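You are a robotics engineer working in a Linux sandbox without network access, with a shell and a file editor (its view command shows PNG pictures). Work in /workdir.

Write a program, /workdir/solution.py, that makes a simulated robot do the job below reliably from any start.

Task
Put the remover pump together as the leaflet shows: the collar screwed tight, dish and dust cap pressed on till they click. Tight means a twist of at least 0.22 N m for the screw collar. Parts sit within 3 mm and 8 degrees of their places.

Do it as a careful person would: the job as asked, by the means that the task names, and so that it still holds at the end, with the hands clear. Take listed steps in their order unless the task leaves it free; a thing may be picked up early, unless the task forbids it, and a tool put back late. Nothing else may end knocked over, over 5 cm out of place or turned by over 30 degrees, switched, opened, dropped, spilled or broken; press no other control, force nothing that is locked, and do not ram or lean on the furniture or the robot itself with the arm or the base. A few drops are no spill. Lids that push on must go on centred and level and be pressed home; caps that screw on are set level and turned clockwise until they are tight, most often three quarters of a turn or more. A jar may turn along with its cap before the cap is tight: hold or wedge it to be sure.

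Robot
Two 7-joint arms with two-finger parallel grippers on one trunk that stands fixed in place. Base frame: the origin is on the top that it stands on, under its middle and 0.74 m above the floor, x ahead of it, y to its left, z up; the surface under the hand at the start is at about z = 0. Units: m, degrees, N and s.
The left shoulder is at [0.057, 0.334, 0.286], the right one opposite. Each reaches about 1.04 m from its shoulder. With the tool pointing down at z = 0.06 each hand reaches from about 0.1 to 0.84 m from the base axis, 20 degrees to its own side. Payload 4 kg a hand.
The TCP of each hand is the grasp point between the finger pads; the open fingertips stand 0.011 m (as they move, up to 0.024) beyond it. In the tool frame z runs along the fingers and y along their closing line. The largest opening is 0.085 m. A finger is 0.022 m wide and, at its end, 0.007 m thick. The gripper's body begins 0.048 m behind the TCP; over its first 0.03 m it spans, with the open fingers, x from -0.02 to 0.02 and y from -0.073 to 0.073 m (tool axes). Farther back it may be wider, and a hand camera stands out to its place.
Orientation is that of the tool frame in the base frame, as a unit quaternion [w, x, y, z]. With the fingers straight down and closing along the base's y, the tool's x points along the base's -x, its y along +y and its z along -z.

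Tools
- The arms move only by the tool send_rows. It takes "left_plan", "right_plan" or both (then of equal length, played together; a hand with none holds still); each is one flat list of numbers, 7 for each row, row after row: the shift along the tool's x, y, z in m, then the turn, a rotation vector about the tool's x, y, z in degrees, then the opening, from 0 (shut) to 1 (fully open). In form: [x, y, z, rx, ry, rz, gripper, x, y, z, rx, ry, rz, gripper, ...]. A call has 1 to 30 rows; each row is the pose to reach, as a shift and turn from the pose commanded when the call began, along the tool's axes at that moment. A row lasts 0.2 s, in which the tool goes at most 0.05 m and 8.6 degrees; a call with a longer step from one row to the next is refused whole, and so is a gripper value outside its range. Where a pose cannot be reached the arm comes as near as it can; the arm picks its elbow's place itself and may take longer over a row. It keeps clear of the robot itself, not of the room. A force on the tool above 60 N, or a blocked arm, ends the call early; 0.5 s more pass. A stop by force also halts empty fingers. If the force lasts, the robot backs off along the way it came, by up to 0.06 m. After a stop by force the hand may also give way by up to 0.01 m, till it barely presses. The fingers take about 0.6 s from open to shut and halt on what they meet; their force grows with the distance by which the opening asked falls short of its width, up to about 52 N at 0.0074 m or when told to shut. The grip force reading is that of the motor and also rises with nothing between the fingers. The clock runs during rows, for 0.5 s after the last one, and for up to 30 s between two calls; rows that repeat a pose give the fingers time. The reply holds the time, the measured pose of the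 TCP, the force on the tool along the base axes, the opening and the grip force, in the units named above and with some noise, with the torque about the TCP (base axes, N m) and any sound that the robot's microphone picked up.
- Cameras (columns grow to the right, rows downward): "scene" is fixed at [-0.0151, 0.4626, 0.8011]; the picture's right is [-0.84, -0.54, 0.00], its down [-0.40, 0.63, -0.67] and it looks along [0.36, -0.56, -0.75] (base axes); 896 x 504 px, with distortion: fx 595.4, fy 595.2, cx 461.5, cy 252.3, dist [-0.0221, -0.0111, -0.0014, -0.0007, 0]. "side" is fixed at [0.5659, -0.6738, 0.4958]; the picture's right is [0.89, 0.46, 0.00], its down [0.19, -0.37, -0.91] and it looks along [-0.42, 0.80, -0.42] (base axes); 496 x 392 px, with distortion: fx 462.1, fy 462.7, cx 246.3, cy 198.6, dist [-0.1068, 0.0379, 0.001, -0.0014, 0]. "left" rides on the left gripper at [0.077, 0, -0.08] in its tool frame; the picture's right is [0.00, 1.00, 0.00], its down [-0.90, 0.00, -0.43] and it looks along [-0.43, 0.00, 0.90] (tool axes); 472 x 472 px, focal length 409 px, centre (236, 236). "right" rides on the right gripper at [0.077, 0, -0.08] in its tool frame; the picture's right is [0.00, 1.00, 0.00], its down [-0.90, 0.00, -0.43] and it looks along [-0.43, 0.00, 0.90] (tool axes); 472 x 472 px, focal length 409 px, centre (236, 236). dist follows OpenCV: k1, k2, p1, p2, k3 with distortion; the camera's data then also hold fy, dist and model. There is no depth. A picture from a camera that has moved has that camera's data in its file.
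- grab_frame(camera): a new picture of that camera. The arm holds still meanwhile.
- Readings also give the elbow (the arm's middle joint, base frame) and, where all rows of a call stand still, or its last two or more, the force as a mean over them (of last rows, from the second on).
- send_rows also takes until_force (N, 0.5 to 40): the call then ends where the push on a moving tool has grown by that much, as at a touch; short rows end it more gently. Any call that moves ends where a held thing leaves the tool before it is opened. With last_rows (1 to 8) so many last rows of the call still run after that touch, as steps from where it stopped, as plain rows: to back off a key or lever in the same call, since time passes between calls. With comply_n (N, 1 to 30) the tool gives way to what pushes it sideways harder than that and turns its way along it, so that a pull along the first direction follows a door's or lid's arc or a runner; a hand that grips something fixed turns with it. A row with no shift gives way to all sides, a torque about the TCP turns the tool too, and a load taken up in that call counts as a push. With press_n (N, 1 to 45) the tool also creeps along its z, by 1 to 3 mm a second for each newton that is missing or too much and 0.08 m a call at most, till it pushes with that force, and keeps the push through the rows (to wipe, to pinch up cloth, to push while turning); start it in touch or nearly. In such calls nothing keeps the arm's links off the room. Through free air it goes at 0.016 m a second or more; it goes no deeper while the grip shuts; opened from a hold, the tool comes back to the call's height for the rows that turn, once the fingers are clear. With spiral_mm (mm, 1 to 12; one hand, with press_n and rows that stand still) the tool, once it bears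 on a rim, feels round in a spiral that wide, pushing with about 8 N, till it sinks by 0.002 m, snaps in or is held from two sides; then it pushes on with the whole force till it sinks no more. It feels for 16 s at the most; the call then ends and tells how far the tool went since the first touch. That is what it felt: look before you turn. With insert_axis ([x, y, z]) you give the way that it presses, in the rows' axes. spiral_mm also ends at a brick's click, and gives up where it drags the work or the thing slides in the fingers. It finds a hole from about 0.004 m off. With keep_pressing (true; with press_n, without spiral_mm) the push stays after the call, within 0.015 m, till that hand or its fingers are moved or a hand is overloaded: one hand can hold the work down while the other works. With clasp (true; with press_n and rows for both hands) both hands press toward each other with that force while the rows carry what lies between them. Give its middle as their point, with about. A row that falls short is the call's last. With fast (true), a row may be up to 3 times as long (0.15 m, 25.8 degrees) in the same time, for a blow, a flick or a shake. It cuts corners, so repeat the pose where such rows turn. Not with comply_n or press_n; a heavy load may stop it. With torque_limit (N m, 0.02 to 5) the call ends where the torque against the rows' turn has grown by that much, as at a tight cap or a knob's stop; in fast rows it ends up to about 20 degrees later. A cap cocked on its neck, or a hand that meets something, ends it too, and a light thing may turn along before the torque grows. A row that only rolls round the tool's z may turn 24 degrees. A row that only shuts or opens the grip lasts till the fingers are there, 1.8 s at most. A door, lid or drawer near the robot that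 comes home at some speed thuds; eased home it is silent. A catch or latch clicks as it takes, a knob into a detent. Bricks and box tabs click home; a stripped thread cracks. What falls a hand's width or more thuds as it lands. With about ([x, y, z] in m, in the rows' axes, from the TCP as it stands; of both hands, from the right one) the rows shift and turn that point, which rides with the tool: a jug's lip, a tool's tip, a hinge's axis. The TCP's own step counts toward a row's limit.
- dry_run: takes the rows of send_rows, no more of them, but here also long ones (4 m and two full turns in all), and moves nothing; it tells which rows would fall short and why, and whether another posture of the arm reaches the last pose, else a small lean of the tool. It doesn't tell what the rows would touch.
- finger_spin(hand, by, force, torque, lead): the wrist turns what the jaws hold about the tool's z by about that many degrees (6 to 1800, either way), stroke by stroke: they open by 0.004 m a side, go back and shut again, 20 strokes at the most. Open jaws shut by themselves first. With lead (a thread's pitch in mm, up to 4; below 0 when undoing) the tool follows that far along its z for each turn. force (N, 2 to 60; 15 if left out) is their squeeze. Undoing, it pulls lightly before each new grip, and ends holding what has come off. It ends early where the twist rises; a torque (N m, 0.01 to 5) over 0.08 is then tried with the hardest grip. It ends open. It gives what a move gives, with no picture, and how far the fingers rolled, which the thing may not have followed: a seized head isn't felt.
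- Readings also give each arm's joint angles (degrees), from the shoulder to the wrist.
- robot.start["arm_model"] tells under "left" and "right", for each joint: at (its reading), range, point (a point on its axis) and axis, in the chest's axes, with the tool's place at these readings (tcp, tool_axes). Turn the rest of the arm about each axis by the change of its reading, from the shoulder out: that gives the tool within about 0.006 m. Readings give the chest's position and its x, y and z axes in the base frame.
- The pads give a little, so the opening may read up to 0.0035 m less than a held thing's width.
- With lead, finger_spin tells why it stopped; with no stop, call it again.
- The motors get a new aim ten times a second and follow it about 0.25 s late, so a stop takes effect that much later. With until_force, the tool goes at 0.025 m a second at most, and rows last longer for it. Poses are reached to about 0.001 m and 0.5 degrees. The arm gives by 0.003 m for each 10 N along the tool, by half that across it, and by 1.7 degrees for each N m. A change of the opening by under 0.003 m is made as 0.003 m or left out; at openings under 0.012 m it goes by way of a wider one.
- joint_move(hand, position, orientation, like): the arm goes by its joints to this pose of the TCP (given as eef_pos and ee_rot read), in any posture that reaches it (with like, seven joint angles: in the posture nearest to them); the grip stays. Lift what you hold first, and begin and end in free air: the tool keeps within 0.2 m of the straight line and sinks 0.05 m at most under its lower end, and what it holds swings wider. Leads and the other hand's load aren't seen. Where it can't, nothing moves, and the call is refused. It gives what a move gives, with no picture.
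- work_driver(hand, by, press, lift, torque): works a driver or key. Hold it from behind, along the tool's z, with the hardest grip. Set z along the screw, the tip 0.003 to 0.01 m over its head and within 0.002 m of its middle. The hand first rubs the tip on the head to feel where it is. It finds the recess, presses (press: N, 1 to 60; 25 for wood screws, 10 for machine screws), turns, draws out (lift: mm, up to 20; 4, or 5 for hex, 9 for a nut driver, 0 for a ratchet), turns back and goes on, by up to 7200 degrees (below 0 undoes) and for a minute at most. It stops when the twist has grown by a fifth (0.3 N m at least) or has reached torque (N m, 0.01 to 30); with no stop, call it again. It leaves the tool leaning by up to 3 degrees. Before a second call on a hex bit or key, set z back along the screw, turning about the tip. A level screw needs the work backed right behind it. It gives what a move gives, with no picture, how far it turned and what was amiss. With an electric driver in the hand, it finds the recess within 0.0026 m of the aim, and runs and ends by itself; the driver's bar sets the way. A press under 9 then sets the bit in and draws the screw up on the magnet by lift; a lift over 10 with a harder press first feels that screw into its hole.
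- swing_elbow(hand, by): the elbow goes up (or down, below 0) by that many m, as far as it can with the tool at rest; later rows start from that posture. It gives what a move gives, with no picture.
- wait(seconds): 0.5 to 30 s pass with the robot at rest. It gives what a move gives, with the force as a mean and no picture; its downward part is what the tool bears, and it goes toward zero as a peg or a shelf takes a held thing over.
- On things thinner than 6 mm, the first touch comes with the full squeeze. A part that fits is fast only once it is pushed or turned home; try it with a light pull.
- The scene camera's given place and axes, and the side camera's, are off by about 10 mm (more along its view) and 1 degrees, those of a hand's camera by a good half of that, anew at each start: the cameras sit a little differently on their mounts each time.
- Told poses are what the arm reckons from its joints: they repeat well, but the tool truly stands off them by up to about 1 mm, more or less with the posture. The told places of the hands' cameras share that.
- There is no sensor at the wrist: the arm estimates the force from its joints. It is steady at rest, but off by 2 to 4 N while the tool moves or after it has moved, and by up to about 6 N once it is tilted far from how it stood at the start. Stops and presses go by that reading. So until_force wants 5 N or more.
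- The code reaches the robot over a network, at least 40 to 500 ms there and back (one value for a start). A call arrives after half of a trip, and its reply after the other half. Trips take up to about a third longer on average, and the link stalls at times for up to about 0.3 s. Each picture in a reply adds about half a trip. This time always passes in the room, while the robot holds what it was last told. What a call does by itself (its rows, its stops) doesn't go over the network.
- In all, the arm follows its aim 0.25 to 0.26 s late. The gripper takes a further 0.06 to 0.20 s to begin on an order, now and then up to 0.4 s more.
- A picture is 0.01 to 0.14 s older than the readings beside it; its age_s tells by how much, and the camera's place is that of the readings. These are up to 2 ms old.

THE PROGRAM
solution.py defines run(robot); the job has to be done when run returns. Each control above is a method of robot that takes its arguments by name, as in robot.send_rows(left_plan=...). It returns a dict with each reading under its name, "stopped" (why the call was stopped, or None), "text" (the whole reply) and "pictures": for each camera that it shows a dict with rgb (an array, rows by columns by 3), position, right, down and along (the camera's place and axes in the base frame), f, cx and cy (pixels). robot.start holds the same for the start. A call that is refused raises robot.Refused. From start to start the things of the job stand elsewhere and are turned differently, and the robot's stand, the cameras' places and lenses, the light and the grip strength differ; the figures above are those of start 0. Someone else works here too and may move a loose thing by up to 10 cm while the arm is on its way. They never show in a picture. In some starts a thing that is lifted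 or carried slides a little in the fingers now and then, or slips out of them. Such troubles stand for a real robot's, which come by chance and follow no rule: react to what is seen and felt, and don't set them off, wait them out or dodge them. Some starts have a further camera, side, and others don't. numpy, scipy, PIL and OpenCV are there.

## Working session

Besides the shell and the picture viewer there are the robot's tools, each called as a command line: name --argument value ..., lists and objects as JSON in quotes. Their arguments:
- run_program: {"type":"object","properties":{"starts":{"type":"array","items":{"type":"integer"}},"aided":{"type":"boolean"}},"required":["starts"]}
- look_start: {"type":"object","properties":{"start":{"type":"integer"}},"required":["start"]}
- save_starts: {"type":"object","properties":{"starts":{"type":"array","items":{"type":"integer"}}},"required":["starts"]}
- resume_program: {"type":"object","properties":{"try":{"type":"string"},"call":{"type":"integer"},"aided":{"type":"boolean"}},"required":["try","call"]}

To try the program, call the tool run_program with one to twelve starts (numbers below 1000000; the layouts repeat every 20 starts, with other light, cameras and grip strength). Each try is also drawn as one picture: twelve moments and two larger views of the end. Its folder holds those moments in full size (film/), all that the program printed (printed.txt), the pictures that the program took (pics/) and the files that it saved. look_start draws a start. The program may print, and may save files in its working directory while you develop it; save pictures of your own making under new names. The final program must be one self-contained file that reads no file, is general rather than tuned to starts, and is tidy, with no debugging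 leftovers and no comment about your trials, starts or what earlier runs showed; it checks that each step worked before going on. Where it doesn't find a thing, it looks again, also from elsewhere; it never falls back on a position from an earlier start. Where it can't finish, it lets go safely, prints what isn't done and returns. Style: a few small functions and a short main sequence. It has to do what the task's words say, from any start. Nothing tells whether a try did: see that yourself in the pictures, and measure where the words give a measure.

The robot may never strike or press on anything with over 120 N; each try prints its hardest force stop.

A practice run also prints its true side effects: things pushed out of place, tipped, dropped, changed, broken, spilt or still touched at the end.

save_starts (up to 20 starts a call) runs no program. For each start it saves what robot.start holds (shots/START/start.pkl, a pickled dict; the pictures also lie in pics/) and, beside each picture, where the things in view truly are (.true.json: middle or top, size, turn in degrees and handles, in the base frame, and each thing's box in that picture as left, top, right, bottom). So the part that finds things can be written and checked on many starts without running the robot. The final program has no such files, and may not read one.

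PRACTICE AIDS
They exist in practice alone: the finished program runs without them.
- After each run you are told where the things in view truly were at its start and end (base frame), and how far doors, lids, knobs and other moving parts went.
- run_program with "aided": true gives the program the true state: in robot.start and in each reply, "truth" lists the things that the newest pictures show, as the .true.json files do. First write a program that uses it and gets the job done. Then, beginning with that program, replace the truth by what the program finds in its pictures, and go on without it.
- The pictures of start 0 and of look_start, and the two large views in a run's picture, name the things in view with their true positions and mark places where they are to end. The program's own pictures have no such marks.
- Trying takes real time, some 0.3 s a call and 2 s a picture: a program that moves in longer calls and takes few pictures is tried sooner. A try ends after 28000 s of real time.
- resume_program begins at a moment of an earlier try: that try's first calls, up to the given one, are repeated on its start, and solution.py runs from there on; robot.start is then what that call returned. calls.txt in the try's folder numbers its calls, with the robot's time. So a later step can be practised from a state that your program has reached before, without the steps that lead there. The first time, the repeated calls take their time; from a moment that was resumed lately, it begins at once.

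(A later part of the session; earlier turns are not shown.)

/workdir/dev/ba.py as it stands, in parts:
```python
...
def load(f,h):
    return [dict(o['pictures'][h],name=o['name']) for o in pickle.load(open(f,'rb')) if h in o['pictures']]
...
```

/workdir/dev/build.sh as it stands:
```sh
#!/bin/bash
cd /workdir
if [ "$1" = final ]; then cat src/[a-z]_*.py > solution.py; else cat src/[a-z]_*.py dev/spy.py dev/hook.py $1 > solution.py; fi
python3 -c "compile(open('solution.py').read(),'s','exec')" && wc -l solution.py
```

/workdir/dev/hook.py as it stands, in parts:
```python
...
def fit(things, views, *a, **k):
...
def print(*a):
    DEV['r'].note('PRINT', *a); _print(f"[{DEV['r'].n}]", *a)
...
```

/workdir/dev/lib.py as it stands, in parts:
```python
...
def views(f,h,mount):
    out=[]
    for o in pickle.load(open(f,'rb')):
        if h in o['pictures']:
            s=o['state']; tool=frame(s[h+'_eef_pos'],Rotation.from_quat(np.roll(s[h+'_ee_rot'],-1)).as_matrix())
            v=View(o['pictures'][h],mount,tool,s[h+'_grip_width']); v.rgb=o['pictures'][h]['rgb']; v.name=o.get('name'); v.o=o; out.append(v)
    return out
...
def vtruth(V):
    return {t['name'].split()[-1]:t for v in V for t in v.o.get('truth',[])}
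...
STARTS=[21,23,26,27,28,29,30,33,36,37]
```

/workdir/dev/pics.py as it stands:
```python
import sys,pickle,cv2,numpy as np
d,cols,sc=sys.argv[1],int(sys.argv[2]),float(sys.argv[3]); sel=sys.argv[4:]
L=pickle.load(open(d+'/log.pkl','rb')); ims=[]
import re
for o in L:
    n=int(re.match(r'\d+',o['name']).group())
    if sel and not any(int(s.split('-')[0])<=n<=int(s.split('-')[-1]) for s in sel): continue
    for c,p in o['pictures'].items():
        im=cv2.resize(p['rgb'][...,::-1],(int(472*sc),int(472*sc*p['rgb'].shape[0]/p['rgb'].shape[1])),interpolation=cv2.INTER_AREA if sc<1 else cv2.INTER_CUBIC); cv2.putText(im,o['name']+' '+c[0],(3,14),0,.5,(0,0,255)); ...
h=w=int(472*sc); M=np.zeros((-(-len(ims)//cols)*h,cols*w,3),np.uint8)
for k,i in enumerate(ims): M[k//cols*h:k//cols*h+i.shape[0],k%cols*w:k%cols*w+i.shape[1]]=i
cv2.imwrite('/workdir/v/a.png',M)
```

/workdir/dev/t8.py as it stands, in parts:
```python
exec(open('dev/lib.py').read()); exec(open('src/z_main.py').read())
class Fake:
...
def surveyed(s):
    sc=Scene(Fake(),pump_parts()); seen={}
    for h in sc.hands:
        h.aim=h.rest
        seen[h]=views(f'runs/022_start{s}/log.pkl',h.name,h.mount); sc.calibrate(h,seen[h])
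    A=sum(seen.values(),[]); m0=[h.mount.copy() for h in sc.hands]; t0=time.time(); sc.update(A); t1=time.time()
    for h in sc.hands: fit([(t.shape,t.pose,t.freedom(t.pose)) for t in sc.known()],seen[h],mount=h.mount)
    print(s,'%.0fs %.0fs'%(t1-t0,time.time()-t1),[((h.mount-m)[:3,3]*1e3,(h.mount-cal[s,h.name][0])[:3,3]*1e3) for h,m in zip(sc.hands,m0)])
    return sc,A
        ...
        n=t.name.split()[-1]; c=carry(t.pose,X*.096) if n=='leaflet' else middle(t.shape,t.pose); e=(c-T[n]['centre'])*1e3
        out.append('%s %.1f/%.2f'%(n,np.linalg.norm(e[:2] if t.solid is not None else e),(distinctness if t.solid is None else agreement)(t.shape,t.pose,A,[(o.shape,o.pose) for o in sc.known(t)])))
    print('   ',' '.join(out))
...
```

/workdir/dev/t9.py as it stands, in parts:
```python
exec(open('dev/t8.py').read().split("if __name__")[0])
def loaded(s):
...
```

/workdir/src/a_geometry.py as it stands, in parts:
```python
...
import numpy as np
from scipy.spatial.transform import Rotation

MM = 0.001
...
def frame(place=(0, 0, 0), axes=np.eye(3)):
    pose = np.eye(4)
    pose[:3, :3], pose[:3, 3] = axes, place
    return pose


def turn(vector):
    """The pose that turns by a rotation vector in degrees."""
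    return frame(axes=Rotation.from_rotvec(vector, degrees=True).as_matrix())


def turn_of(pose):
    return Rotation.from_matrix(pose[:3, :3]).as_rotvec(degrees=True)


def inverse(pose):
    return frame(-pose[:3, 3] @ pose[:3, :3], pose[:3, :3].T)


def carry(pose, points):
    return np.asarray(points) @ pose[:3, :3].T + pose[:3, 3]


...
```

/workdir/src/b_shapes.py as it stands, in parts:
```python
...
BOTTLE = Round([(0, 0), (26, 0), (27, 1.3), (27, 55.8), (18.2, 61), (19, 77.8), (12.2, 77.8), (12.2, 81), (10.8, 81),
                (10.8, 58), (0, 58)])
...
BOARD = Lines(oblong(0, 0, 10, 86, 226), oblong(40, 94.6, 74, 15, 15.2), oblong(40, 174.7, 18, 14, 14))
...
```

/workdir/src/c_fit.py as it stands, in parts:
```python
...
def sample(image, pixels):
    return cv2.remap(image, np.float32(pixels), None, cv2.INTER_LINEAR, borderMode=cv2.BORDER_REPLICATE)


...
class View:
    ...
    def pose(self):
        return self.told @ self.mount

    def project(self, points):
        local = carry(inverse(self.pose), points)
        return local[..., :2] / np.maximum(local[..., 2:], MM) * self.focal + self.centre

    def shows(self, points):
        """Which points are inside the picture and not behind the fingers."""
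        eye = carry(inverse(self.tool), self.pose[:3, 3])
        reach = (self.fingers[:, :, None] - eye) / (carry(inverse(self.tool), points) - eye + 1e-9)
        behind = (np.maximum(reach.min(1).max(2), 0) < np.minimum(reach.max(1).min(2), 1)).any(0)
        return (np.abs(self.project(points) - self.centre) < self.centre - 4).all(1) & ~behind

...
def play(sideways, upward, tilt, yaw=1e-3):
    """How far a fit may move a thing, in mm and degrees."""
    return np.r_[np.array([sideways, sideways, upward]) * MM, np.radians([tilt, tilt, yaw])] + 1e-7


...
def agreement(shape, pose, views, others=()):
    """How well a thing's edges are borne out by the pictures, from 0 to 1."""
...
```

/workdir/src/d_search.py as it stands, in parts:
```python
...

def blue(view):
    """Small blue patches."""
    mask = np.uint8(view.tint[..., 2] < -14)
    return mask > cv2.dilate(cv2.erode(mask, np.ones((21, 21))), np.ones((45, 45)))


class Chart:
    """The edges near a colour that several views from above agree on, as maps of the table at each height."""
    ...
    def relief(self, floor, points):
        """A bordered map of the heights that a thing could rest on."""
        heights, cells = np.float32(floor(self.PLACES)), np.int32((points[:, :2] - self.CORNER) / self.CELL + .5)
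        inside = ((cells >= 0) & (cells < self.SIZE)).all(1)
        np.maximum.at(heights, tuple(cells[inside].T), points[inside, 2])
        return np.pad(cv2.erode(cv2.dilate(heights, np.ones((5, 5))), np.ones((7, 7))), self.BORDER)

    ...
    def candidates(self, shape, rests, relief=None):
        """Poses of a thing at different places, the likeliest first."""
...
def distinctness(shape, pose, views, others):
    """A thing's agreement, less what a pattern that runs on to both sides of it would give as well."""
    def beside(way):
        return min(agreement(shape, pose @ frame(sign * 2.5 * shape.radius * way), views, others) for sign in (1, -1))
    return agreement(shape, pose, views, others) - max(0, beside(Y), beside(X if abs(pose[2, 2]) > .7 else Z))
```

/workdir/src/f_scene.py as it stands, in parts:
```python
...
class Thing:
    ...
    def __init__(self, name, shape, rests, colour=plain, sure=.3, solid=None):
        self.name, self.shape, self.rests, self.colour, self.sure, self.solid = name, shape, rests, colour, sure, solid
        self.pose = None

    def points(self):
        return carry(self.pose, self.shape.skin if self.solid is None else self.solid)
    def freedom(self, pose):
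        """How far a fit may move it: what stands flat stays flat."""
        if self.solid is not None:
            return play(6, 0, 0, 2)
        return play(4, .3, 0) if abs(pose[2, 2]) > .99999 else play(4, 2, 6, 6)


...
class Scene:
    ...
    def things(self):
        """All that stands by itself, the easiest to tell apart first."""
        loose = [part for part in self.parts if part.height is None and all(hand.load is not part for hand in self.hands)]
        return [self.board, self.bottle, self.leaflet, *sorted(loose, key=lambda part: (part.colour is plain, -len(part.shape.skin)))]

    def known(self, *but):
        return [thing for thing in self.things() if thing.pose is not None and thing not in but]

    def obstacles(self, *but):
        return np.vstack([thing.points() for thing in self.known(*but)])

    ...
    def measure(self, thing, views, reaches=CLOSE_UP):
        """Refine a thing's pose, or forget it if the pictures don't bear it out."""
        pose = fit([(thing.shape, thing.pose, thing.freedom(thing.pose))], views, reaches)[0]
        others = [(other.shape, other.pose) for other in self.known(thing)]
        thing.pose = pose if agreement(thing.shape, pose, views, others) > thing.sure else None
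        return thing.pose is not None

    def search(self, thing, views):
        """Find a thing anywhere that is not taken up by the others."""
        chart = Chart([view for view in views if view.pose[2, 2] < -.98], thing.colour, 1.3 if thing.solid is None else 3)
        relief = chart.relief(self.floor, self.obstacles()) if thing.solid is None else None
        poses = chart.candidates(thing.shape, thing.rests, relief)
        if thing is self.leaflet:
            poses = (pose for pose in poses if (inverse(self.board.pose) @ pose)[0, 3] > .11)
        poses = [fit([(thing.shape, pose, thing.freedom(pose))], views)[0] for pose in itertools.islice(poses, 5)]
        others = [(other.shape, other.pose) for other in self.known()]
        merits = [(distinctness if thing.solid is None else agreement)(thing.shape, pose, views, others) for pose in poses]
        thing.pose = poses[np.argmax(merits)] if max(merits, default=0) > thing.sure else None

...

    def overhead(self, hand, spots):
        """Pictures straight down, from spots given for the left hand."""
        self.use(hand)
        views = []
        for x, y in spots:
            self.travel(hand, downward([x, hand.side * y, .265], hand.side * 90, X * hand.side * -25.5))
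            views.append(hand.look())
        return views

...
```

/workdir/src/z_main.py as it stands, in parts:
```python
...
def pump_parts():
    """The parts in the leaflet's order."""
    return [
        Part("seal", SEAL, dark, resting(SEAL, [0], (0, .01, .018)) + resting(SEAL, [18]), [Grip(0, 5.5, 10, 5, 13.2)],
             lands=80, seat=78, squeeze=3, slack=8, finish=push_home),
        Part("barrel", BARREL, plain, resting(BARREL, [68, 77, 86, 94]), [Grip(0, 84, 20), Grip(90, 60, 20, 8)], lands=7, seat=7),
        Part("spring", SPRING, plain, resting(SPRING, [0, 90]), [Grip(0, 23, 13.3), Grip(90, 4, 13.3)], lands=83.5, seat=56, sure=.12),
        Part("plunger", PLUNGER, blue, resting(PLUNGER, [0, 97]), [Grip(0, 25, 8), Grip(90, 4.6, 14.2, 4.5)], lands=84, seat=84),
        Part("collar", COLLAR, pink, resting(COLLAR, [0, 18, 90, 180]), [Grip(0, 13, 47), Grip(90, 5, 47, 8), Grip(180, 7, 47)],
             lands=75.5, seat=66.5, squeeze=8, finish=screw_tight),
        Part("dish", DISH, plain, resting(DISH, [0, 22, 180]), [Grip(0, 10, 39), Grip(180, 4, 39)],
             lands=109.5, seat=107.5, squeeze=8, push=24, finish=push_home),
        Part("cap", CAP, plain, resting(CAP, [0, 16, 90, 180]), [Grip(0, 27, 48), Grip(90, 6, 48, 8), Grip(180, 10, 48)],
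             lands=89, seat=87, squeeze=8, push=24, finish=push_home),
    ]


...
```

```bash
cd /workdir && cat > dev/t11.py <<'E'
exec(open('dev/lib.py').read())
cal=pickle.load(open('dev/cal.pkl','rb'))
rng=np.random.default_rng(0)
for s in STARTS[int(sys.argv[1])::2]:
    for h in('left','right'):
        m=np.eye(4); V=views(f'runs/022_start{s}/log.pkl',h,m); T=vtruth(V)
        board0=next(Chart(V[:3],plain,3).candidates(BOARD,[turn(Z*a) for a in np.arange(-30,31,1.5)]))
        bottle0=next(Chart(V[:3],green,3).candidates(BOTTLE,[frame(Z*.01)]))
        out=[]; t0=time.time()
        for z in (0,-12,-6,6):
            m[:]=frame(Z*z*MM)
            board,bottle=fit([(BOARD,board0,play(10,0,0,3)),(BOTTLE,bottle0,play(10,0,0))],V,(30,14,6,4,3,2,2,1.5),m)
            out+=['%.1f'%(np.linalg.norm((m-cal[s,h][0])[:3,3])*1e3),'(%.2f %.2f)'%(agreement(BOARD,board,V),agreement(BOTTLE,bottle,V))]
        print(s,h[0],*out,np.round(m[:3,3]*1e3),turn_of(m),'%.1fs'%(time.time()-t0))
E
(python3 dev/t11.py 0 > /tmp/a0 2>&1 & python3 dev/t11.py 1 > /tmp/a1 2>&1; wait); cat /tmp/a0 /tmp/a1
```

```text
21 l 0.1 (0.81 0.70) 0.1 (0.81 0.70) 0.1 (0.81 0.70) 0.1 (0.81 0.70) [-5. -7. -7.] [-0.48  0.54 -0.53] 1.0s
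21 r 0.7 (0.83 0.59) 0.6 (0.83 0.59) 0.6 (0.83 0.59) 0.7 (0.83 0.59) [0. 3. 4.] [ 0.34 -0.04 -0.35] 0.8s
26 l 0.1 (0.85 0.72) 0.2 (0.85 0.72) 0.1 (0.85 0.72) 0.1 (0.85 0.72) [-5.  1. -6.] [ 0.14 -0.18  0.45] 0.9s
26 r 0.3 (0.74 0.66) 1.3 (0.72 0.66) 2.0 (0.73 0.67) 6.4 (0.68 0.62) [-9. -0. -4.] [-0.19  0.69 -0.76] 0.9s
28 l 0.1 (0.83 0.71) 0.2 (0.83 0.71) 0.2 (0.83 0.71) 0.1 (0.83 0.71) [  5.  -5. -11.] [-0.03 -0.11 -0.3 ] 1.0s
28 r 0.1 (0.83 0.59) 0.8 (0.81 0.59) 0.1 (0.83 0.59) 0.5 (0.81 0.59) [ 5.  4. -1.] [-0.12  0.06 -0.55] 0.8s
30 l 0.1 (0.80 0.66) 0.1 (0.80 0.66) 0.1 (0.80 0.66) 0.0 (0.80 0.66) [ 3. -3. -8.] [0.17 0.6  0.04] 0.9s
30 r 0.1 (0.78 0.64) 0.2 (0.78 0.64) 0.1 (0.78 0.64) 6.0 (0.70 0.59) [ 2.  6. -3.] [-0.17  0.86  0.51] 0.9s
36 l 0.1 (0.79 0.69) 0.1 (0.79 0.69) 0.1 (0.79 0.69) 0.0 (0.78 0.70) [ 6.  1. -6.] [ 0.    0.01 -0.32] 1.0s
36 r 6.4 (0.56 0.53) 0.7 (0.63 0.60) 0.7 (0.63 0.60) 7.3 (0.54 0.50) [ 1. -5.  2.] [-0.43 -0.83 -0.72] 0.9s
23 l 0.1 (0.82 0.71) 0.1 (0.82 0.71) 0.1 (0.82 0.71) 0.1 (0.82 0.71) [-8. -7. -2.] [-0.16  0.31 -0.52] 1.0s
23 r 0.2 (0.79 0.64) 0.3 (0.79 0.64) 0.2 (0.79 0.64) 0.9 (0.79 0.64) [ -2.   0. -11.] [-0.23 -0.16 -0.47] 0.9s
27 l 0.1 (0.78 0.73) 0.1 (0.78 0.73) 0.1 (0.78 0.73) 10.5 (0.66 0.57) [-1.  0. -1.] [ 0.73 -0.22  0.89] 1.0s
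27 r 0.1 (0.67 0.64) 0.2 (0.67 0.64) 0.2 (0.64 0.64) 0.2 (0.67 0.64) [ 3. -3. -3.] [-0.16 -0.1   0.13] 0.9s
29 l 0.4 (0.79 0.67) 0.6 (0.80 0.68) 0.5 (0.80 0.68) 11.9 (0.56 0.54) [ 1. -8. -1.] [-0.31 -0.58  0.22] 0.9s
29 r 1.0 (0.78 0.68) 1.2 (0.78 0.67) 1.2 (0.78 0.67) 0.4 (0.77 0.69) [ 3. -0. -3.] [ 0.1  -0.67  0.24] 1.0s
33 l 0.1 (0.81 0.64) 0.1 (0.81 0.64) 0.1 (0.81 0.64) 0.0 (0.81 0.64) [-0. -7. -8.] [-0.68 -0.45 -0.  ] 0.9s
33 r 0.2 (0.73 0.69) 0.1 (0.73 0.69) 0.1 (0.73 0.69) 0.2 (0.73 0.69) [-0.  3. -5.] [0.19 0.36 0.59] 0.9s
37 l 0.1 (0.84 0.70) 0.2 (0.84 0.70) 0.2 (0.84 0.70) 0.1 (0.84 0.70) [-6. -1. -1.] [-0.31  0.35  0.14] 0.9s
37 r 0.1 (0.77 0.68) 0.1 (0.77 0.68) 0.1 (0.77 0.68) 0.3 (0.73 0.68) [-0.  5. -1.] [-0.03  0.17 -0.16] 0.9s
```

```bash
cd /workdir && python3 - <<'E'
s=open('src/f_scene.py').read()
old=s[s.index("    def search(self"):s.index("    def overhead(")]
new='''    def merit(self, thing, pose, views):
        """How likely a loose thing lies like this: by its edges, its colour, the room there and the way to the board."""
        others, skin = [(other.shape, other.pose) for other in self.known()], carry(pose, thing.shape.skin)
        coloured = np.concatenate([sample(np.float32(thing.colour(view)), view.project(skin)[None])[0, view.shows(skin)] for view in views])
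        taken = (cKDTree(self.obstacles()).query(skin)[0] < 2.5 * MM).mean()
        outside = np.maximum(np.abs(carry(inverse(self.board.pose), pose[:3, 3])[:2]) - (.2, .32), 0)
        doubts = sum(np.linalg.norm(place - pose[:3, 3]) < .015 for place in thing.not_at)
        odds = min(2 * coloured.sum() / (len(coloured) + 1), 1) * min(1.2 - 2 * taken, 1) * np.exp(-outside.sum() / .2)
        return distinctness(thing.shape, pose, views, others) * max(odds, 0) * .75 ** doubts

    def search(self, thing, views):
        """Find a thing anywhere that is not taken up by the others."""
        loose = thing.solid is None
        chart = Chart([view for view in views if view.pose[2, 2] < -.98], thing.colour, 1.3 if loose else 3)
        poses = chart.candidates(thing.shape, thing.rests, chart.relief(self.floor, self.obstacles()) if loose else None)
        if thing is self.leaflet:
            poses = (pose for pose in poses if (inverse(self.board.pose) @ pose)[0, 3] > .11)
        poses = [fit([(thing.shape, pose, thing.freedom(pose))], views)[0] for pose in itertools.islice(poses, 5)]
        merits = [self.merit(thing, pose, views) if loose else agreement(thing.shape, pose, views) for pose in poses]
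        thing.pose = poses[np.argmax(merits)] if max(merits, default=0) > .7 * thing.sure else None

    def calibrate(self, hand, views):
        """Correct a camera's mount, so that its views of the board and the bottle agree with each other."""
        board = next(Chart(views[:3], plain, 3).candidates(BOARD, self.board.rests))
        bottle = next(Chart(views[:3], green, 3).candidates(BOTTLE, [frame(Z * .01)]))
        things, fits = [(BOARD, board, play(10, 0, 0, 3)), (BOTTLE, bottle, play(10, 0, 0))], []
        for depth in (-14, -7, 0, 7):
            hand.mount[:] = frame(Z * depth * MM)
            poses = fit(things, views, (30, 14, 6, 4, 3, 2, 2, 1.5), hand.mount)
            fits.append((agreement(BOARD, poses[0], views) + agreement(BOTTLE, poses[1], views), hand.mount.copy(), *poses))
        _, hand.mount[:], self.board.pose, self.bottle.pose = max(fits, key=lambda found: found[0])

'''
s=s.replace(old,new)
s=s.replace("""        self.pose = None

    def points""","""        self.pose, self.not_at = None, []

    def points""")
s=s.replace("""        thing.pose = pose if agreement(thing.shape, pose, views, others) > thing.sure else None
        return""","""        thing.pose = pose if agreement(thing.shape, pose, views, others) > thing.sure else None
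        if thing.pose is None:
            thing.not_at.append(pose[:3, 3])
        return""")
open('src/f_scene.py','w').write(s)
s=open('src/a_geometry.py').read()
s=s.replace("from scipy.spatial.transform","from scipy.spatial import cKDTree\nfrom scipy.spatial.transform")
open('src/a_geometry.py','w').write(s)
s=open('src/d_search.py').read()
s=s.replace('''def blue(view):''','''def glinting(view):
    """Where light and dark alternate closely."""
    light = view.lab[..., 0]
    ripple = cv2.GaussianBlur(np.abs(light - cv2.GaussianBlur(light, (0, 0), 2)), (0, 0), 2)
    return ripple > .04 * (cv2.GaussianBlur(light, (0, 0), 8) + 20)


def blue(view):''')
old=s[s.index("    def beside(way)"):]
new='''    def beside(way):
        return min(agreement(shape, pose @ frame(sign * 1.25 * way), views, others) for sign in (1, -1))
    across = 2 * shape.radius
    return agreement(shape, pose, views, others) - max(0, beside(Y * across), beside(X * across if abs(pose[2, 2]) > .7 else Z * shape.height))
'''
s=s.replace(old,new)
open('src/d_search.py','w').write(s)
s=open('src/z_main.py').read()
s=s.replace('SPRING, plain','SPRING, glinting')
open('src/z_main.py','w').write(s)
s=open('src/f_scene.py').read()
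s=s.replace("key=lambda part: (part.colour is plain, -len(part.shape.skin))","key=lambda part: (part.colour in (plain, glinting), -len(part.shape.skin))")
open('src/f_scene.py','w').write(s)
s=open('dev/t8.py').read()
s=s.replace("""        out.append('%s %.1f/%.2f'%(n,np.linalg.norm(e[:2] if t.solid is not None else e),(distinctness if t.solid is None else agreement)(t.shape,t.pose,A,[(o.shape,o.pose) for o in sc.known(t)])))""",
"""        p=t.pose; t.pose=None; m=sc.merit(t,p,A) if t.solid is None else agreement(t.shape,p,A); t.pose=p
        out.append('%s %.1f/%.2f'%(n,np.linalg.norm(e[:2] if t.solid is not None else e),m))""")
s=s.replace("""print(s,'%.0fs %.0fs'%(t1-t0,time.time()-t1),[((h.mount-m)[:3,3]*1e3,(h.mount-cal[s,h.name][0])[:3,3]*1e3) for h,m in zip(sc.hands,m0)])""","""print(s,'%.0fs %.0fs'%(t1-t0,time.time()-t1),*[(h.mount-m)[:3,3]*1e3 for h,m in zip(sc.hands,m0)])""")
open('dev/t8.py','w').write(s)
E
(python3 dev/t8.py 0 > /tmp/a0 2>&1 & python3 dev/t8.py 1 > /tmp/a1 2>&1; wait); cat /tmp/a0 /tmp/a1
```

```text
21 23s 3s [-0.13  0.48 -0.11] [ 0.05 -0.55  0.1 ]
    board 0.2/0.82 bottle 0.7/0.67 leaflet 2.1/0.72 collar 1.3/0.66 seal 0.5/0.74 plunger 0.5/0.58 cap 0.5/0.75 barrel 0.8/0.54 dish 0.7/0.76 spring 0.5/0.47
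26 23s 4s [-0.04  0.55  0.05] [-0.61  0.97 -0.71]
    board 0.6/0.82 bottle 0.3/0.68 leaflet 1.1/0.65 collar 0.6/0.70 seal 0.6/0.78 plunger 0.1/0.61 cap 0.8/0.67 barrel 1.1/0.57 dish 0.7/0.74 spring 3.8/0.21
28 23s 4s [-0.02 -0.12 -0.13] [-0.34 -0.14 -0.16]
    board 0.6/0.84 bottle 0.9/0.65 leaflet 1.5/0.59 collar 1.2/0.73 seal 0.6/0.73 plunger 1.5/0.46 cap 0.9/0.69 barrel 1.3/0.70 dish 1.4/0.66 spring 1.1/0.41
30 23s 3s [0.02 0.12 0.  ] [ 0.01 -0.22  0.11]
    board 1.1/0.80 bottle 1.0/0.65 leaflet 1.7/0.61 collar 1.7/0.74 seal 0.9/0.72 plunger 1.5/0.60 cap 1.3/0.67 barrel 1.1/0.62 dish 1.7/0.54 spring 1.0/0.34
36 23s 4s [ 0.31  0.69 -0.  ] [1.53 0.4  0.02]
    board 0.7/0.71 bottle 1.0/0.65 leaflet 2.0/0.73 collar 1.4/0.64 seal 0.5/0.73 plunger 1.9/0.53 cap 1.4/0.65 barrel 1.5/0.53 dish 0.7/0.77 spring 0.4/0.42
23 23s 3s [-0.08  0.35 -0.06] [ 0.79 -0.06  0.03]
    board 0.8/0.81 bottle 0.7/0.67 leaflet 2.4/0.73 collar 0.7/0.72 seal 0.8/0.74 plunger 0.8/0.54 cap 0.3/0.76 barrel 1.5/0.63 dish 0.9/0.74 spring 0.4/0.41
27 24s 4s [ 0.04  0.33 -0.08] [-0.35  0.45  0.23]
    board 1.0/0.74 bottle 0.4/0.70 leaflet 1.4/0.73 collar 0.6/0.75 seal 0.3/0.78 plunger 0.5/0.63 cap 0.4/0.67 barrel 1.0/0.64 dish 0.7/0.75 spring 1.2/0.43
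29 23s 4s [ 0.18  0.53 -0.04] [ 0.32  0.15 -0.48]
    board 1.0/0.79 bottle 1.2/0.66 leaflet 2.0/0.70 collar 1.0/0.68 seal 0.8/0.73 plunger 1.0/0.64 cap 1.3/0.68 barrel 0.9/0.59 dish 4.9/0.40 spring 0.9/0.41
33 23s 3s [-0.02  0.21  0.15] [-0.45  0.26  0.37]
    board 0.6/0.77 bottle 0.7/0.67 leaflet 1.9/0.60 collar 1.2/0.71 seal 0.8/0.73 plunger 1.3/0.59 cap 1.0/0.70 barrel 0.8/0.62 dish 1.9/0.65 spring 0.2/0.42
37 23s 4s [-0.06  0.19  0.09] [-0.08 -0.02  0.3 ]
    board 0.7/0.82 bottle 1.1/0.70 leaflet 1.8/0.66 collar 1.2/0.74 seal 1.0/0.74 plunger 0.5/0.61 cap 1.1/0.73 barrel 0.5/0.61 dish 0.9/0.64 spring 3.7/0.13
```

```bash
cd /workdir && dev/build.sh
```

```text
1119 solution.py
```

run_program --starts '[0,3,7]' --aided true

```text
start 0: the program ran to its end; ended at 434 s after 232 calls; force stops 0; side effects: none; picture: runs/023_start0/film.png
truly, at the start (base frame, m): neck seal middle [0.236, 0.081, 0.02], turned -83.0 degrees; pump barrel middle [0.25, 0.212, 0.019], turned 69.0 degrees; coil spring middle [0.274, -0.05, 0.024], turned 60.0 degrees; pump plunger middle [0.226, 0.16, 0.026], turned -83.0 degrees; screw collar middle [0.381, 0.103, 0.021], turned 92.0 degrees; pump dish middle [0.256, 0.0, 0.018], turned 13.0 degrees; dust cap middle [0.309, -0.107, 0.03], turned 167.0 degrees; ribbon reel middle [0.618, -0.286, 0.015], turned 7.0 degrees; remover pump leaflet middle [0.538, 0.005, 0.133], turned -82.0 degrees; ribbon reel middle [0.594, -0.42, 0.015], turned 7.0 degrees; pump bottle middle [0.326, 0.001, 0.051], turned -83.0 degrees; wrapping paper pack middle [0.522, 0.458, 0.016], turned -80.0 degrees; small work board middle [0.286, -0.004, 0.037], turned -83.0 degrees
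truly, at the end (base frame, m): neck seal middle [0.334, 0.018, 0.09], turned -92.0 degrees; pump barrel middle [0.25, 0.213, 0.019], turned 69.0 degrees; coil spring middle [0.274, -0.048, 0.024], turned 60.0 degrees; pump plunger middle [0.227, 0.161, 0.026], turned -83.0 degrees; screw collar middle [0.382, 0.104, 0.021], turned 91.0 degrees; pump dish middle [0.257, 0.001, 0.018], turned 13.0 degrees; dust cap middle [0.31, -0.106, 0.03], turned 167.0 degrees; purple shorts middle [0.204, 0.539, 0.038], its own corners (two of the hem, then the upper outer ends) [[0.199, 0.493, 0.005], [0.328, 0.518, 0.005], [0.313, 0.621, 0.01], [0.163, 0.628, 0.006]], the middle of its top edge [0.277, 0.568, 0.005], 18% lying open; washing tub middle [0.224, 0.548, 0.043], turned 7.0 degrees; hand towel middle [0.379, -0.893, 0.15], its own corners [[0.28, -1.124, 0.142], [0.288, -1.122, 0.148], [0.293, -1.124, 0.154], [0.284, -1.107, 0.16]], 26% lying open; wrapping paper pack middle [0.522, 0.458, 0.016], turned -80.0 degrees
[55] seal: the arm was stopped on its way
[77] seal: the arm was stopped on its way
[99] seal: the arm was stopped on its way
[121] seal: the arm was stopped on its way
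[143] seal: the arm was stopped on its way
[165] seal: the arm was stopped on its way
[187] seal: the arm was stopped on its way
[209] seal: the arm was stopped on its way
[231] seal: the arm was stopped on its way
[232] Not done: seal, barrel, spring, plunger, collar, dish, cap

start 3: the program ran to its end; ended at 363 s after 187 calls; force stops 0; side effects: none; picture: runs/023_start3/film.png
truly, at the start (base frame, m): neck seal middle [0.257, 0.152, 0.02], turned -84.0 degrees; pump barrel middle [0.402, -0.085, 0.021], turned 14.0 degrees; coil spring middle [0.277, 0.112, 0.024], turned 43.0 degrees; pump plunger middle [0.378, 0.326, 0.016], turned 50.0 degrees; screw collar middle [0.433, -0.017, 0.015], turned 54.0 degrees; pump dish middle [0.286, 0.007, 0.018], turned -111.0 degrees; dust cap middle [0.31, -0.064, 0.03], turned -70.0 degrees; pump bottle middle [0.346, 0.071, 0.051], turned -84.0 degrees; remover pump leaflet middle [0.569, 0.071, 0.133], turned -83.0 degrees; small work board middle [0.306, 0.067, 0.037], turned -84.0 degrees; wrapping paper pack middle [0.548, 0.525, 0.016], turned -81.0 degrees; ribbon reel middle [0.634, -0.22, 0.015], turned 6.0 degrees
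truly, at the end (base frame, m): neck seal middle [0.353, 0.064, 0.091], turned -62.0 degrees; pump barrel middle [0.401, -0.085, 0.021], turned 14.0 degrees; coil spring middle [0.277, 0.112, 0.024], turned 43.0 degrees; pump plunger middle [0.378, 0.326, 0.016], turned 50.0 degrees; screw collar middle [0.433, -0.017, 0.015], turned 54.0 degrees; pump dish middle [0.286, 0.007, 0.018], turned -111.0 degrees; dust cap middle [0.31, -0.064, 0.03], turned -70.0 degrees; hand towel middle [0.387, -0.824, 0.15], its own corners [[0.285, -1.053, 0.142], [0.294, -1.051, 0.148], [0.299, -1.054, 0.154], [0.289, -1.036, 0.16]], 26% lying open; purple shorts middle [0.231, 0.61, 0.038], its own corners (two of the hem, then the upper outer ends) [[0.226, 0.564, 0.005], [0.355, 0.587, 0.005], [0.341, 0.691, 0.01], [0.191, 0.7, 0.006]], the middle of its top edge [0.304, 0.639, 0.005], 18% lying open; washing tub middle [0.251, 0.619, 0.043], turned 6.0 degrees; wrapping paper pack middle [0.548, 0.525, 0.016], turned -81.0 degrees
[41] seal: a part slipped out of the fingers
[58] seal: the seal is not to be seen
[74] seal: the seal is not to be seen
[90] seal: the seal is not to be seen
[106] seal: the seal is not to be seen
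[122] seal: the seal is not to be seen
[138] seal: the seal is not to be seen
[154] seal: the seal is not to be seen
[170] seal: the seal is not to be seen
[186] seal: the seal is not to be seen
[187] Not done: seal, barrel, spring, plunger, collar, dish, cap

start 7: the program ran to its end; ended at 433 s after 232 calls; force stops 0; side effects: none; picture: runs/023_start7/film.png
truly, at the start (base frame, m): neck seal middle [0.232, 0.141, 0.02], turned -89.0 degrees; pump barrel middle [0.395, 0.228, 0.015], turned 60.0 degrees; coil spring middle [0.356, 0.136, 0.024], turned -123.0 degrees; pump plunger middle [0.235, 0.079, 0.026], turned 78.0 degrees; screw collar middle [0.353, -0.029, 0.025], turned 39.0 degrees; pump dish middle [0.24, 0.025, 0.018], turned 29.0 degrees; dust cap middle [0.271, -0.163, 0.03], turned -104.0 degrees; remover pump leaflet middle [0.543, 0.055, 0.133], turned -89.0 degrees; pump bottle middle [0.313, 0.052, 0.051], turned -89.0 degrees; ribbon reel middle [0.572, -0.265, 0.015], turned 1.0 degrees; small work board middle [0.273, 0.051, 0.037], turned -89.0 degrees; ribbon reel middle [0.534, -0.396, 0.015], turned 1.0 degrees; wrapping paper pack middle [0.558, 0.485, 0.016], turned -86.0 degrees
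truly, at the end (base frame, m): neck seal middle [0.323, 0.068, 0.09], turned -91.0 degrees; pump barrel middle [0.395, 0.229, 0.015], turned 59.0 degrees; coil spring middle [0.357, 0.138, 0.024], turned -123.0 degrees; pump plunger middle [0.236, 0.08, 0.026], turned 78.0 degrees; screw collar middle [0.354, -0.027, 0.025], turned 39.0 degrees; pump dish middle [0.24, 0.026, 0.018], turned 29.0 degrees; dust cap middle [0.272, -0.161, 0.03], turned -104.0 degrees; hand towel middle [0.269, -0.843, 0.15], its own corners [[0.145, -1.062, 0.142], [0.154, -1.06, 0.148], [0.158, -1.063, 0.154], [0.151, -1.045, 0.16]], 26% lying open; purple shorts middle [0.251, 0.6, 0.038], its own corners (two of the hem, then the upper outer ends) [[0.241, 0.554, 0.005], [0.372, 0.565, 0.005], [0.368, 0.669, 0.01], [0.22, 0.693, 0.006]], the middle of its top edge [0.326, 0.621, 0.005], 18% lying open; washing tub middle [0.272, 0.606, 0.043], turned 1.0 degrees; wrapping paper pack middle [0.558, 0.485, 0.016], turned -86.0 degrees
[55] seal: the arm was stopped on its way
[77] seal: the arm was stopped on its way
[99] seal: the arm was stopped on its way
[121] seal: the arm was stopped on its way
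[143] seal: the arm was stopped on its way
[165] seal: the arm was stopped on its way
[187] seal: the arm was stopped on its way
[209] seal: the arm was stopped on its way
[231] seal: the arm was stopped on its way
[232] Not done: seal, barrel, spring, plunger, collar, dish, cap
```

```bash
cd /workdir && sed -n 18,85p runs/023_start0/trace.txt | cut -c1-260; echo; sed -n 30,62p runs/023_start3/trace.txt | cut -c1-260; ls runs/023_start0 | head -30
```

```text
18 l t=37.0 p=[300.4 618.7 340.3] F=[-0.1 -1.0 0.7] M=[0.24 -0.01 0.03] w=85.1/0.0   q=[-20 9 36 91 -5 80 76]
19 r t=40.0 p=[309.6 -369.8 265.6] F=[-0.1 0.0 -0.1] M=[-0.07 0.05 -0.16] w=85.1/0.0   q=[-50 5 -16 115 -20 75 131]
20 picture right 
21 r t=42.3 p=[339.7 -240.5 265.2] F=[1.0 0.4 0.7] M=[-0.1 0.13 -0.09] w=85.1/0.1   q=[-35 3 -27 118 -26 65 110]
22 picture right 
23 r t=44.0 p=[299.3 -109.8 266.4] F=[0.6 0.5 -0.2] M=[-0.02 0.02 -0.17] w=85.1/0.0   q=[-21 -1 -39 121 -31 55 88]
24 picture right 
25 r t=47.8 p=[269.6 -50.2 200.2] F=[0.8 -0.3 0.1] M=[0.02 0.07 0.18] w=85.1/0.1   q=[10 21 -54 111 20 56 105]
26 picture right 
27 r t=53.3 p=[333.1 -49.7 200.7] F=[-0.1 0.3 -1.0] M=[-0.14 -0.06 0.05] w=85.1/0.0   q=[35 18 -13 105 5 56 -34]
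28 r t=54.3 p=[340.1 -49.6 200.6] F=[0.5 -0.2 -0.5] M=[-0.14 0.0 -0.01] w=85.1/0.2   q=[37 19 -9 104 3 56 -48]
29 picture right 
## measure board [285.9, -3.2, -0.0] tilt 0.0 moved [-0.1, 0.5, -0.0] agr 0.82 
## measure bottle [325.7, 1.5, 10.2] tilt 0.0 moved [-0.1, -0.1, 0.2] agr 0.70  err=[-0.3, 0.5, -0.3] true_tilt=0
## search leaflet 1.6s [444.5, -7.6, 0.0] tilt 0 agr 0.65 
## search collar 3.2s [380.8, 103.0, 10.0] tilt 0 agr 0.49  err=[-0.2, 0.0, 4.4] true_tilt=14
## search seal 1.2s [235.1, 81.3, 18.0] tilt 0 agr 0.76  err=[-0.9, 0.3, 0.0] true_tilt=0
## search plunger 1.5s [225.3, 160.6, 10.0] tilt 0 agr 0.64  err=[-0.7, 0.6, -0.0] true_tilt=0
## search cap 3.4s [308.7, -106.5, 9.9] tilt 0 agr 0.75  err=[-0.3, 0.5, -0.1] true_tilt=0
## search barrel 9.3s [208.8, 225.4, 9.5] tilt 76 agr 0.65  err=[-0.8, 0.8, 0.8] true_tilt=76
## search dish 1.6s [256.2, 0.1, 10.0] tilt 0 agr 0.72  err=[0.2, 0.1, -0.5] true_tilt=0
## search spring 2.3s [273.5, -49.4, 10.0] tilt 0 agr 0.45  err=[-0.5, 0.6, 0.0] true_tilt=0
30 dry_run every row is in reach
## best pick 192 right cost 0.0 strain 0.0 span 0.45 [0.0, 0.0, 0.0, -171.0, -92.0] gaps [34, 29, 30, 37, 41, 50, 51, 45, 39, 37, 33] 0 0.3s
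31 r t=85.4 p=[238.5 68.6 174.2] F=[0.0 0.1 -1.1] M=[-0.13 0.04 -0.02] w=17.8/0.0   q=[55 26 -14 99 7 55 -63]
32 picture right 
## measure seal [235.0, 81.3, 18.0] tilt 0.0 moved [-0.1, -0.0, -0.0] agr 0.70  err=[-1.0, 0.3, 0.0] true_tilt=0
33 r t=90.6 p=[236.6 69.1 88.2] F=[0.8 0.0 -1.4] M=[-0.02 0.08 0.07] w=17.8/0.1 {'until_force': 9}  q=[57 34 -11 105 10 41 -65]
34 picture right 
## measure seal [235.3, 81.3, 18.0] tilt 0.0 moved [0.3, 0.0, 0.0] agr 0.74  err=[-0.7, 0.3, 0.0] true_tilt=0
35 r t=93.4 p=[238.0 68.3 42.4] F=[1.2 -0.5 -0.6] M=[0.08 0.15 0.17] w=17.8/0.0 {'until_force': 9}  q=[58 39 -10 107 11 34 -66]
36 r t=95.0 p=[237.3 68.7 43.8] F=[1.5 0.0 2.1] M=[-0.06 0.29 0.1] w=9.2/29.6   q=[59 39 -9 108 11 33 -67]
37 dry_run every row is in reach
## best line_up 24 right cost 0.0 strain 0.0 span 0.45 [0.0, -0.0, 0.0, -171.0, -76.0] gaps [77, 86, 93, 99, 82, 84, 83, 89, 99, 99, 99] None 0.0s
38 r t=97.3 p=[328.1 -11.6 125.3] F=[0.5 0.3 -0.3] M=[-0.1 0.1 0.21] w=9.2/28.9   q=[41 28 -11 107 7 44 -47]
39 picture right 
## sight bottle [325.4, 1.5, 10.2] tilt 0.0 moved [-0.3, -0.1, 0.0] agr 0.49  err=[-0.6, 0.5, -0.3] true_tilt=0
## sight seal [326.1, 2.0, 99.5] tilt 0.9 moved [0.0, 0.4, -0.1] agr 0.60  err=[0.1, -0.0, -0.5] true_tilt=2
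40 r t=98.3 p=[327.2 -12.0 125.7] F=[1.1 -0.5 -0.8] M=[0.05 0.15 0.18] w=9.2/28.5   q=[42 27 -10 108 8 43 -48]
41 picture right 
## sight bottle [325.8, 1.5, 10.2] tilt 0.0 moved [0.3, 0.1, 0.0] agr 0.48  err=[-0.2, 0.5, -0.3] true_tilt=0
## sight seal [325.8, 1.7, 99.4] tilt 0.5 moved [0.3, 0.2, -0.4] agr 0.60  err=[-0.2, 0.8, -0.6] true_tilt=1
42 r t=99.4 p=[326.7 -12.1 125.5] F=[0.7 0.1 0.3] M=[-0.01 0.05 0.14] w=9.2/29.5   q=[43 27 -10 109 8 42 -49]
43 r t=101.4 p=[326.8 -11.8 116.1] F=[1.2 -0.6 0.6] M=[0.08 0.18 0.19] w=9.2/29.5 {'until_force': 5} ["stopped in row 7 (right hand): the force on the tool changed by as much as was asked; the commanded pose now lies on the row's line as far along as the tool 
44 r t=103.0 p=[326.8 -11.9 116.0] F=[1.4 0.8 -0.2] M=[-0.03 0.21 0.14] w=17.0/0.1   q=[42 28 -10 109 8 41 -48]
45 r t=104.0 p=[326.7 -12.3 138.8] F=[0.6 0.4 -0.9] M=[-0.05 0.16 -0.08] w=17.0/0.2   q=[42 25 -11 108 7 44 -48]
46 r t=105.3 p=[326.2 0.6 138.5] F=[1.0 0.3 -0.9] M=[-0.12 0.16 -0.04] w=50.3/0.0   q=[43 28 -11 104 7 48 -48]
47 picture right 
48 r t=106.5 p=[266.0 -9.0 137.7] F=[0.9 0.3 -0.2] M=[0.07 0.23 -0.01] w=50.3/0.0   q=[48 23 -11 112 6 44 -54]
49 picture right 
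## sight bottle [323.9, 3.6, 10.2] tilt 0.0 moved [-1.9, 2.1, 0.0] agr 0.73  err=[-0.1, 0.6, -0.3] true_tilt=0
## sight seal [323.6, 4.1, 89.8] tilt 1.5 moved [-2.1, 2.6, -0.4] agr 0.78  err=[-0.4, 0.1, -0.2] true_tilt=0
## sight bottle [323.9, 3.6, 10.2] tilt 0.0 moved [-0.0, 0.0, -0.0] agr 0.73  err=[-0.1, 0.6, -0.3] true_tilt=0
## sight seal [323.5, 4.2, 89.4] tilt 0.8 moved [-0.4, 0.6, 1.2] agr 0.78  err=[-0.5, 0.2, -0.6] true_tilt=0
50 r t=107.8 p=[324.6 4.2 136.9] F=[0.0 -1.2 -1.0] M=[-0.01 -0.15 -0.06] w=28.5/0.0   q=[43 28 -11 104 6 48 -48]
51 r t=110.4 p=[324.3 3.9 117.9] F=[0.7 0.0 1.2] M=[-0.12 0.15 0.04] w=28.5/0.0 {'until_force': 5} ["stopped in row 10 (right hand): the force on the tool changed by as much as was asked; the commanded pose now lies on the row's line as far along as the tool g
52 r t=113.3 p=[324.7 4.3 114.9] F=[-0.2 -1.5 24.6] M=[-0.37 0.32 0.04] w=28.5/3.1 {'press_n': 25}  q=[44 30 -10 106 7 43 -49]
53 r t=115.7 p=[324.9 5.1 114.6] F=[-1.8 -4.0 44.2] M=[-0.57 0.42 0.05] w=29.6/8.0 {'press_n': 45}  q=[44 30 -10 106 7 43 -49]
54 r t=116.7 p=[325.0 5.3 114.9] F=[0.2 -1.5 20.9] M=[-0.38 0.25 0.03] w=28.5/2.3   q=[44 30 -10 106 7 44 -49]
55 r t=117.5 p=[323.6 3.1 127.7] F=[0.7 -0.8 -0.8] M=[0.12 0.09 0.02] w=27.4/0.0  ['stopped in row 1 (right hand): the held thing left the tool; the commanded pose is now the measured one'] q=[44 29 -10 105 7 46 -49]
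## PRINT seal: the arm was stopped on its way
56 l t=119.7 p=[299.9 619.5 340.2] F=[-0.1 -2.0 0.8] M=[0.38 -0.05 -0.01] w=85.1/0.1   q=[-20 9 36 91 -5 80 77]
57 r t=124.7 p=[300.7 -619.9 339.0] F=[1.4 1.1 0.1] M=[-0.19 0.26 -0.05] w=27.4/0.1   q=[-21 9 35 91 -5 80 77]
58 l t=127.7 p=[269.8 319.5 264.7] F=[-0.6 -0.5 1.6] M=[0.14 0.14 0.09] w=85.1/0.2   q=[-8 -4 20 125 -21 73 127]
59 picture left 
60 l t=129.4 p=[299.8 189.5 264.7] F=[-0.3 0.8 2.1] M=[0.14 0.09 -0.1] w=85.1/0.0   q=[5 -4 3 125 -28 61 102]
61 picture left 
62 l t=131.7 p=[260.9 60.4 264.9] F=[0.6 -0.1 1.8] M=[0.23 0.17 0.0] w=85.1/0.0   q=[17 -3 -15 124 -29 48 74]

## measure board [306.2, 66.9, -0.0] tilt 0.0 moved [0.2, 0.2, -0.0] agr 0.80 
## measure bottle [346.1, 71.5, 10.3] tilt 0.0 moved [0.1, -0.1, 0.3] agr 0.66  err=[0.1, 0.5, -0.2] true_tilt=0
## search leaflet 1.6s [475.9, 60.0, 0.0] tilt 0 agr 0.75 
## search collar 3.5s [433.2, -16.3, 0.0] tilt 0 agr 0.74  err=[0.2, 0.7, 0.4] true_tilt=0
## search seal 1.3s [256.7, 152.3, 18.0] tilt 0 agr 0.70  err=[-0.3, 0.3, 0.0] true_tilt=0
## search plunger 1.4s [378.4, 326.9, -0.1] tilt 0 agr 0.56  err=[0.4, 0.9, -0.1] true_tilt=0
## search cap 3.2s [310.4, -63.5, 10.0] tilt 0 agr 0.76  err=[0.4, 0.5, 0.0] true_tilt=0
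## search barrel 8.8s [392.5, -43.2, 12.8] tilt 78 agr 0.65  err=[0.8, 0.3, 0.6] true_tilt=78
## search dish 1.5s [286.5, 7.5, 10.1] tilt 0 agr 0.75  err=[0.5, 0.5, -0.4] true_tilt=0
## search spring 2.3s [276.7, 112.3, 10.0] tilt 0 agr 0.42  err=[-0.3, 0.3, 0.0] true_tilt=0
30 dry_run every row is in reach
## best pick 181 right cost 0.0 strain 0.5 span 0.54 [0.0, 0.0, 0.0, -31.0, 47.0] gaps [38, 33, 26, 20, 27, 23, 23, 26, 26, 41, 79] 0 0.2s
31 r t=92.3 p=[263.6 164.1 172.6] F=[0.5 0.4 -1.1] M=[-0.06 0.04 -0.04] w=18.0/0.0   q=[44 44 -43 78 30 69 58]
32 picture right 
## measure seal [257.0, 152.2, 18.0] tilt 0.0 moved [0.3, -0.1, 0.0] agr 0.71  err=[0.0, 0.2, 0.0] true_tilt=0
33 r t=96.6 p=[263.4 163.7 88.1] F=[0.6 -0.8 -0.1] M=[0.31 0.11 0.11] w=18.0/0.2 {'until_force': 9}  q=[46 50 -39 84 34 58 54]
34 picture right 
## measure seal [257.0, 152.1, 18.0] tilt 0.0 moved [0.0, -0.1, -0.0] agr 0.76  err=[0.0, 0.1, 0.0] true_tilt=0
35 r t=99.5 p=[263.2 163.2 43.0] F=[0.8 -0.4 0.8] M=[0.1 0.17 -0.12] w=18.0/0.0 {'until_force': 9}  q=[46 53 -37 86 37 53 53]
36 r t=101.3 p=[263.2 163.2 43.1] F=[0.8 -0.4 0.7] M=[0.1 0.18 -0.1] w=9.6/30.2   q=[46 53 -37 86 37 52 53]
37 dry_run every row is in reach
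## best line_up 24 right cost 0.0 strain 0.0 span 0.53 [0.0, 0.0, 0.0, -31.0, 59.0] gaps [57, 63, 68, 73, 70, 83, 91, 91, 99, 99, 99] None 0.0s
38 r t=103.5 p=[353.0 83.1 124.6] F=[-0.2 0.9 -0.5] M=[-0.06 0.02 -0.07] w=9.6/29.6   q=[29 44 -42 88 33 59 67]
39 picture right 
## sight bottle [346.1, 71.2, 10.3] tilt 0.0 moved [-0.1, -0.3, 0.0] agr 0.49  err=[0.1, 0.2, -0.2] true_tilt=0
## sight seal [346.0, 71.9, 98.9] tilt 0.3 moved [-0.6, 0.2, -0.6] agr 0.61  err=[-0.0, -0.1, -0.1] true_tilt=0
40 r t=104.7 p=[353.2 82.6 124.5] F=[0.3 1.0 -0.9] M=[-0.09 0.06 -0.1] w=9.6/29.6   q=[29 44 -42 89 33 59 67]
41 r t=106.3 p=[353.7 83.7 119.3] F=[0.3 -1.0 1.8] M=[0.09 0.04 -0.1] w=7.2/0.0 {'until_force': 5} ['stopped in row 4 (right hand): the held thing left the tool; the commanded pose is now the measured one'] q=[29 44 -42 89 33 58 67]
## PRINT seal: a part slipped out of the fingers
42 l t=108.5 p=[299.7 620.4 339.8] F=[-1.0 -0.3 0.0] M=[0.19 0.15 0.04] w=85.2/0.1   q=[-20 9 36 91 -5 80 77]
43 r t=113.9 p=[301.7 -581.8 330.0] F=[-0.6 0.4 0.0] M=[-0.05 -0.1 -0.06] w=7.2/0.1   q=[-46 5 0 96 0 78 73]
44 r t=114.8 p=[299.4 -620.4 339.5] F=[0.2 0.1 0.7] M=[0.11 0.08 -0.04] w=7.2/0.0   q=[-48 9 2 90 0 80 71]
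45 l t=118.0 p=[270.6 319.4 265.0] F=[-1.9 -1.4 -0.2] M=[0.24 -0.02 -0.02] w=85.2/0.0   q=[-8 -4 20 125 -21 73 127]
calls.txt
film
film.png
fits.pkl
log.pkl
o032_seal.jpg
o034_seal.jpg
o039_seal.jpg
o041_seal.jpg
o049_seal.jpg
pics
printed.txt
solution.py
trace.txt
```

```bash
cd /workdir && cat > dev/ov.py <<'E'
import sys,glob,cv2,numpy as np
d,cols,sc=sys.argv[1],int(sys.argv[2]),float(sys.argv[3]); ims=[]
for f in sorted(glob.glob(d+'/o*.jpg')):
    n=int(f.split('/')[-1][1:4])
    if len(sys.argv)>4 and not any(int(s.split('-')[0])<=n<=int(s.split('-')[-1]) for s in sys.argv[4:]): continue
    im=cv2.imread(f)[:,-708:]; ims.append(cv2.resize(im,None,fx=sc,fy=sc,interpolation=cv2.INTER_AREA))
h,w=ims[0].shape[:2]; M=np.zeros((-(-len(ims)//cols)*h,cols*w,3),np.uint8)
for k,i in enumerate(ims): M[k//cols*h:k//cols*h+h,k%cols*w:k%cols*w+w]=i
cv2.imwrite('/workdir/v/a.png',M)
E
python3 dev/pics.py runs/023_start3 3 1 34 39 50; grep -n "picture" runs/023_start3/trace.txt | head -20 | tr '\n' ' '; sed -n 38,44p runs/023_start3/calls.txt | cut -c1-300
```

```text
7:7 picture left  9:9 picture left  11:11 picture left  13:13 picture left  16:16 picture left  20:20 picture right  22:22 picture right  24:24 picture right  26:26 picture right  29:29 picture right  43:32 picture right  46:34 picture right  53:39 picture right  63:46 picture left  65:48 picture left  67:50 picture left  71:54 picture right  73:56 picture right  75:58 picture right  90:62 picture left  38 103.5 s send_rows
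39 103.7 s grab_frame
40 104.7 s send_rows
41 106.3 s send_rows
42 108.5 s send_rows
43 113.9 s send_rows
44 114.8 s send_rows
```

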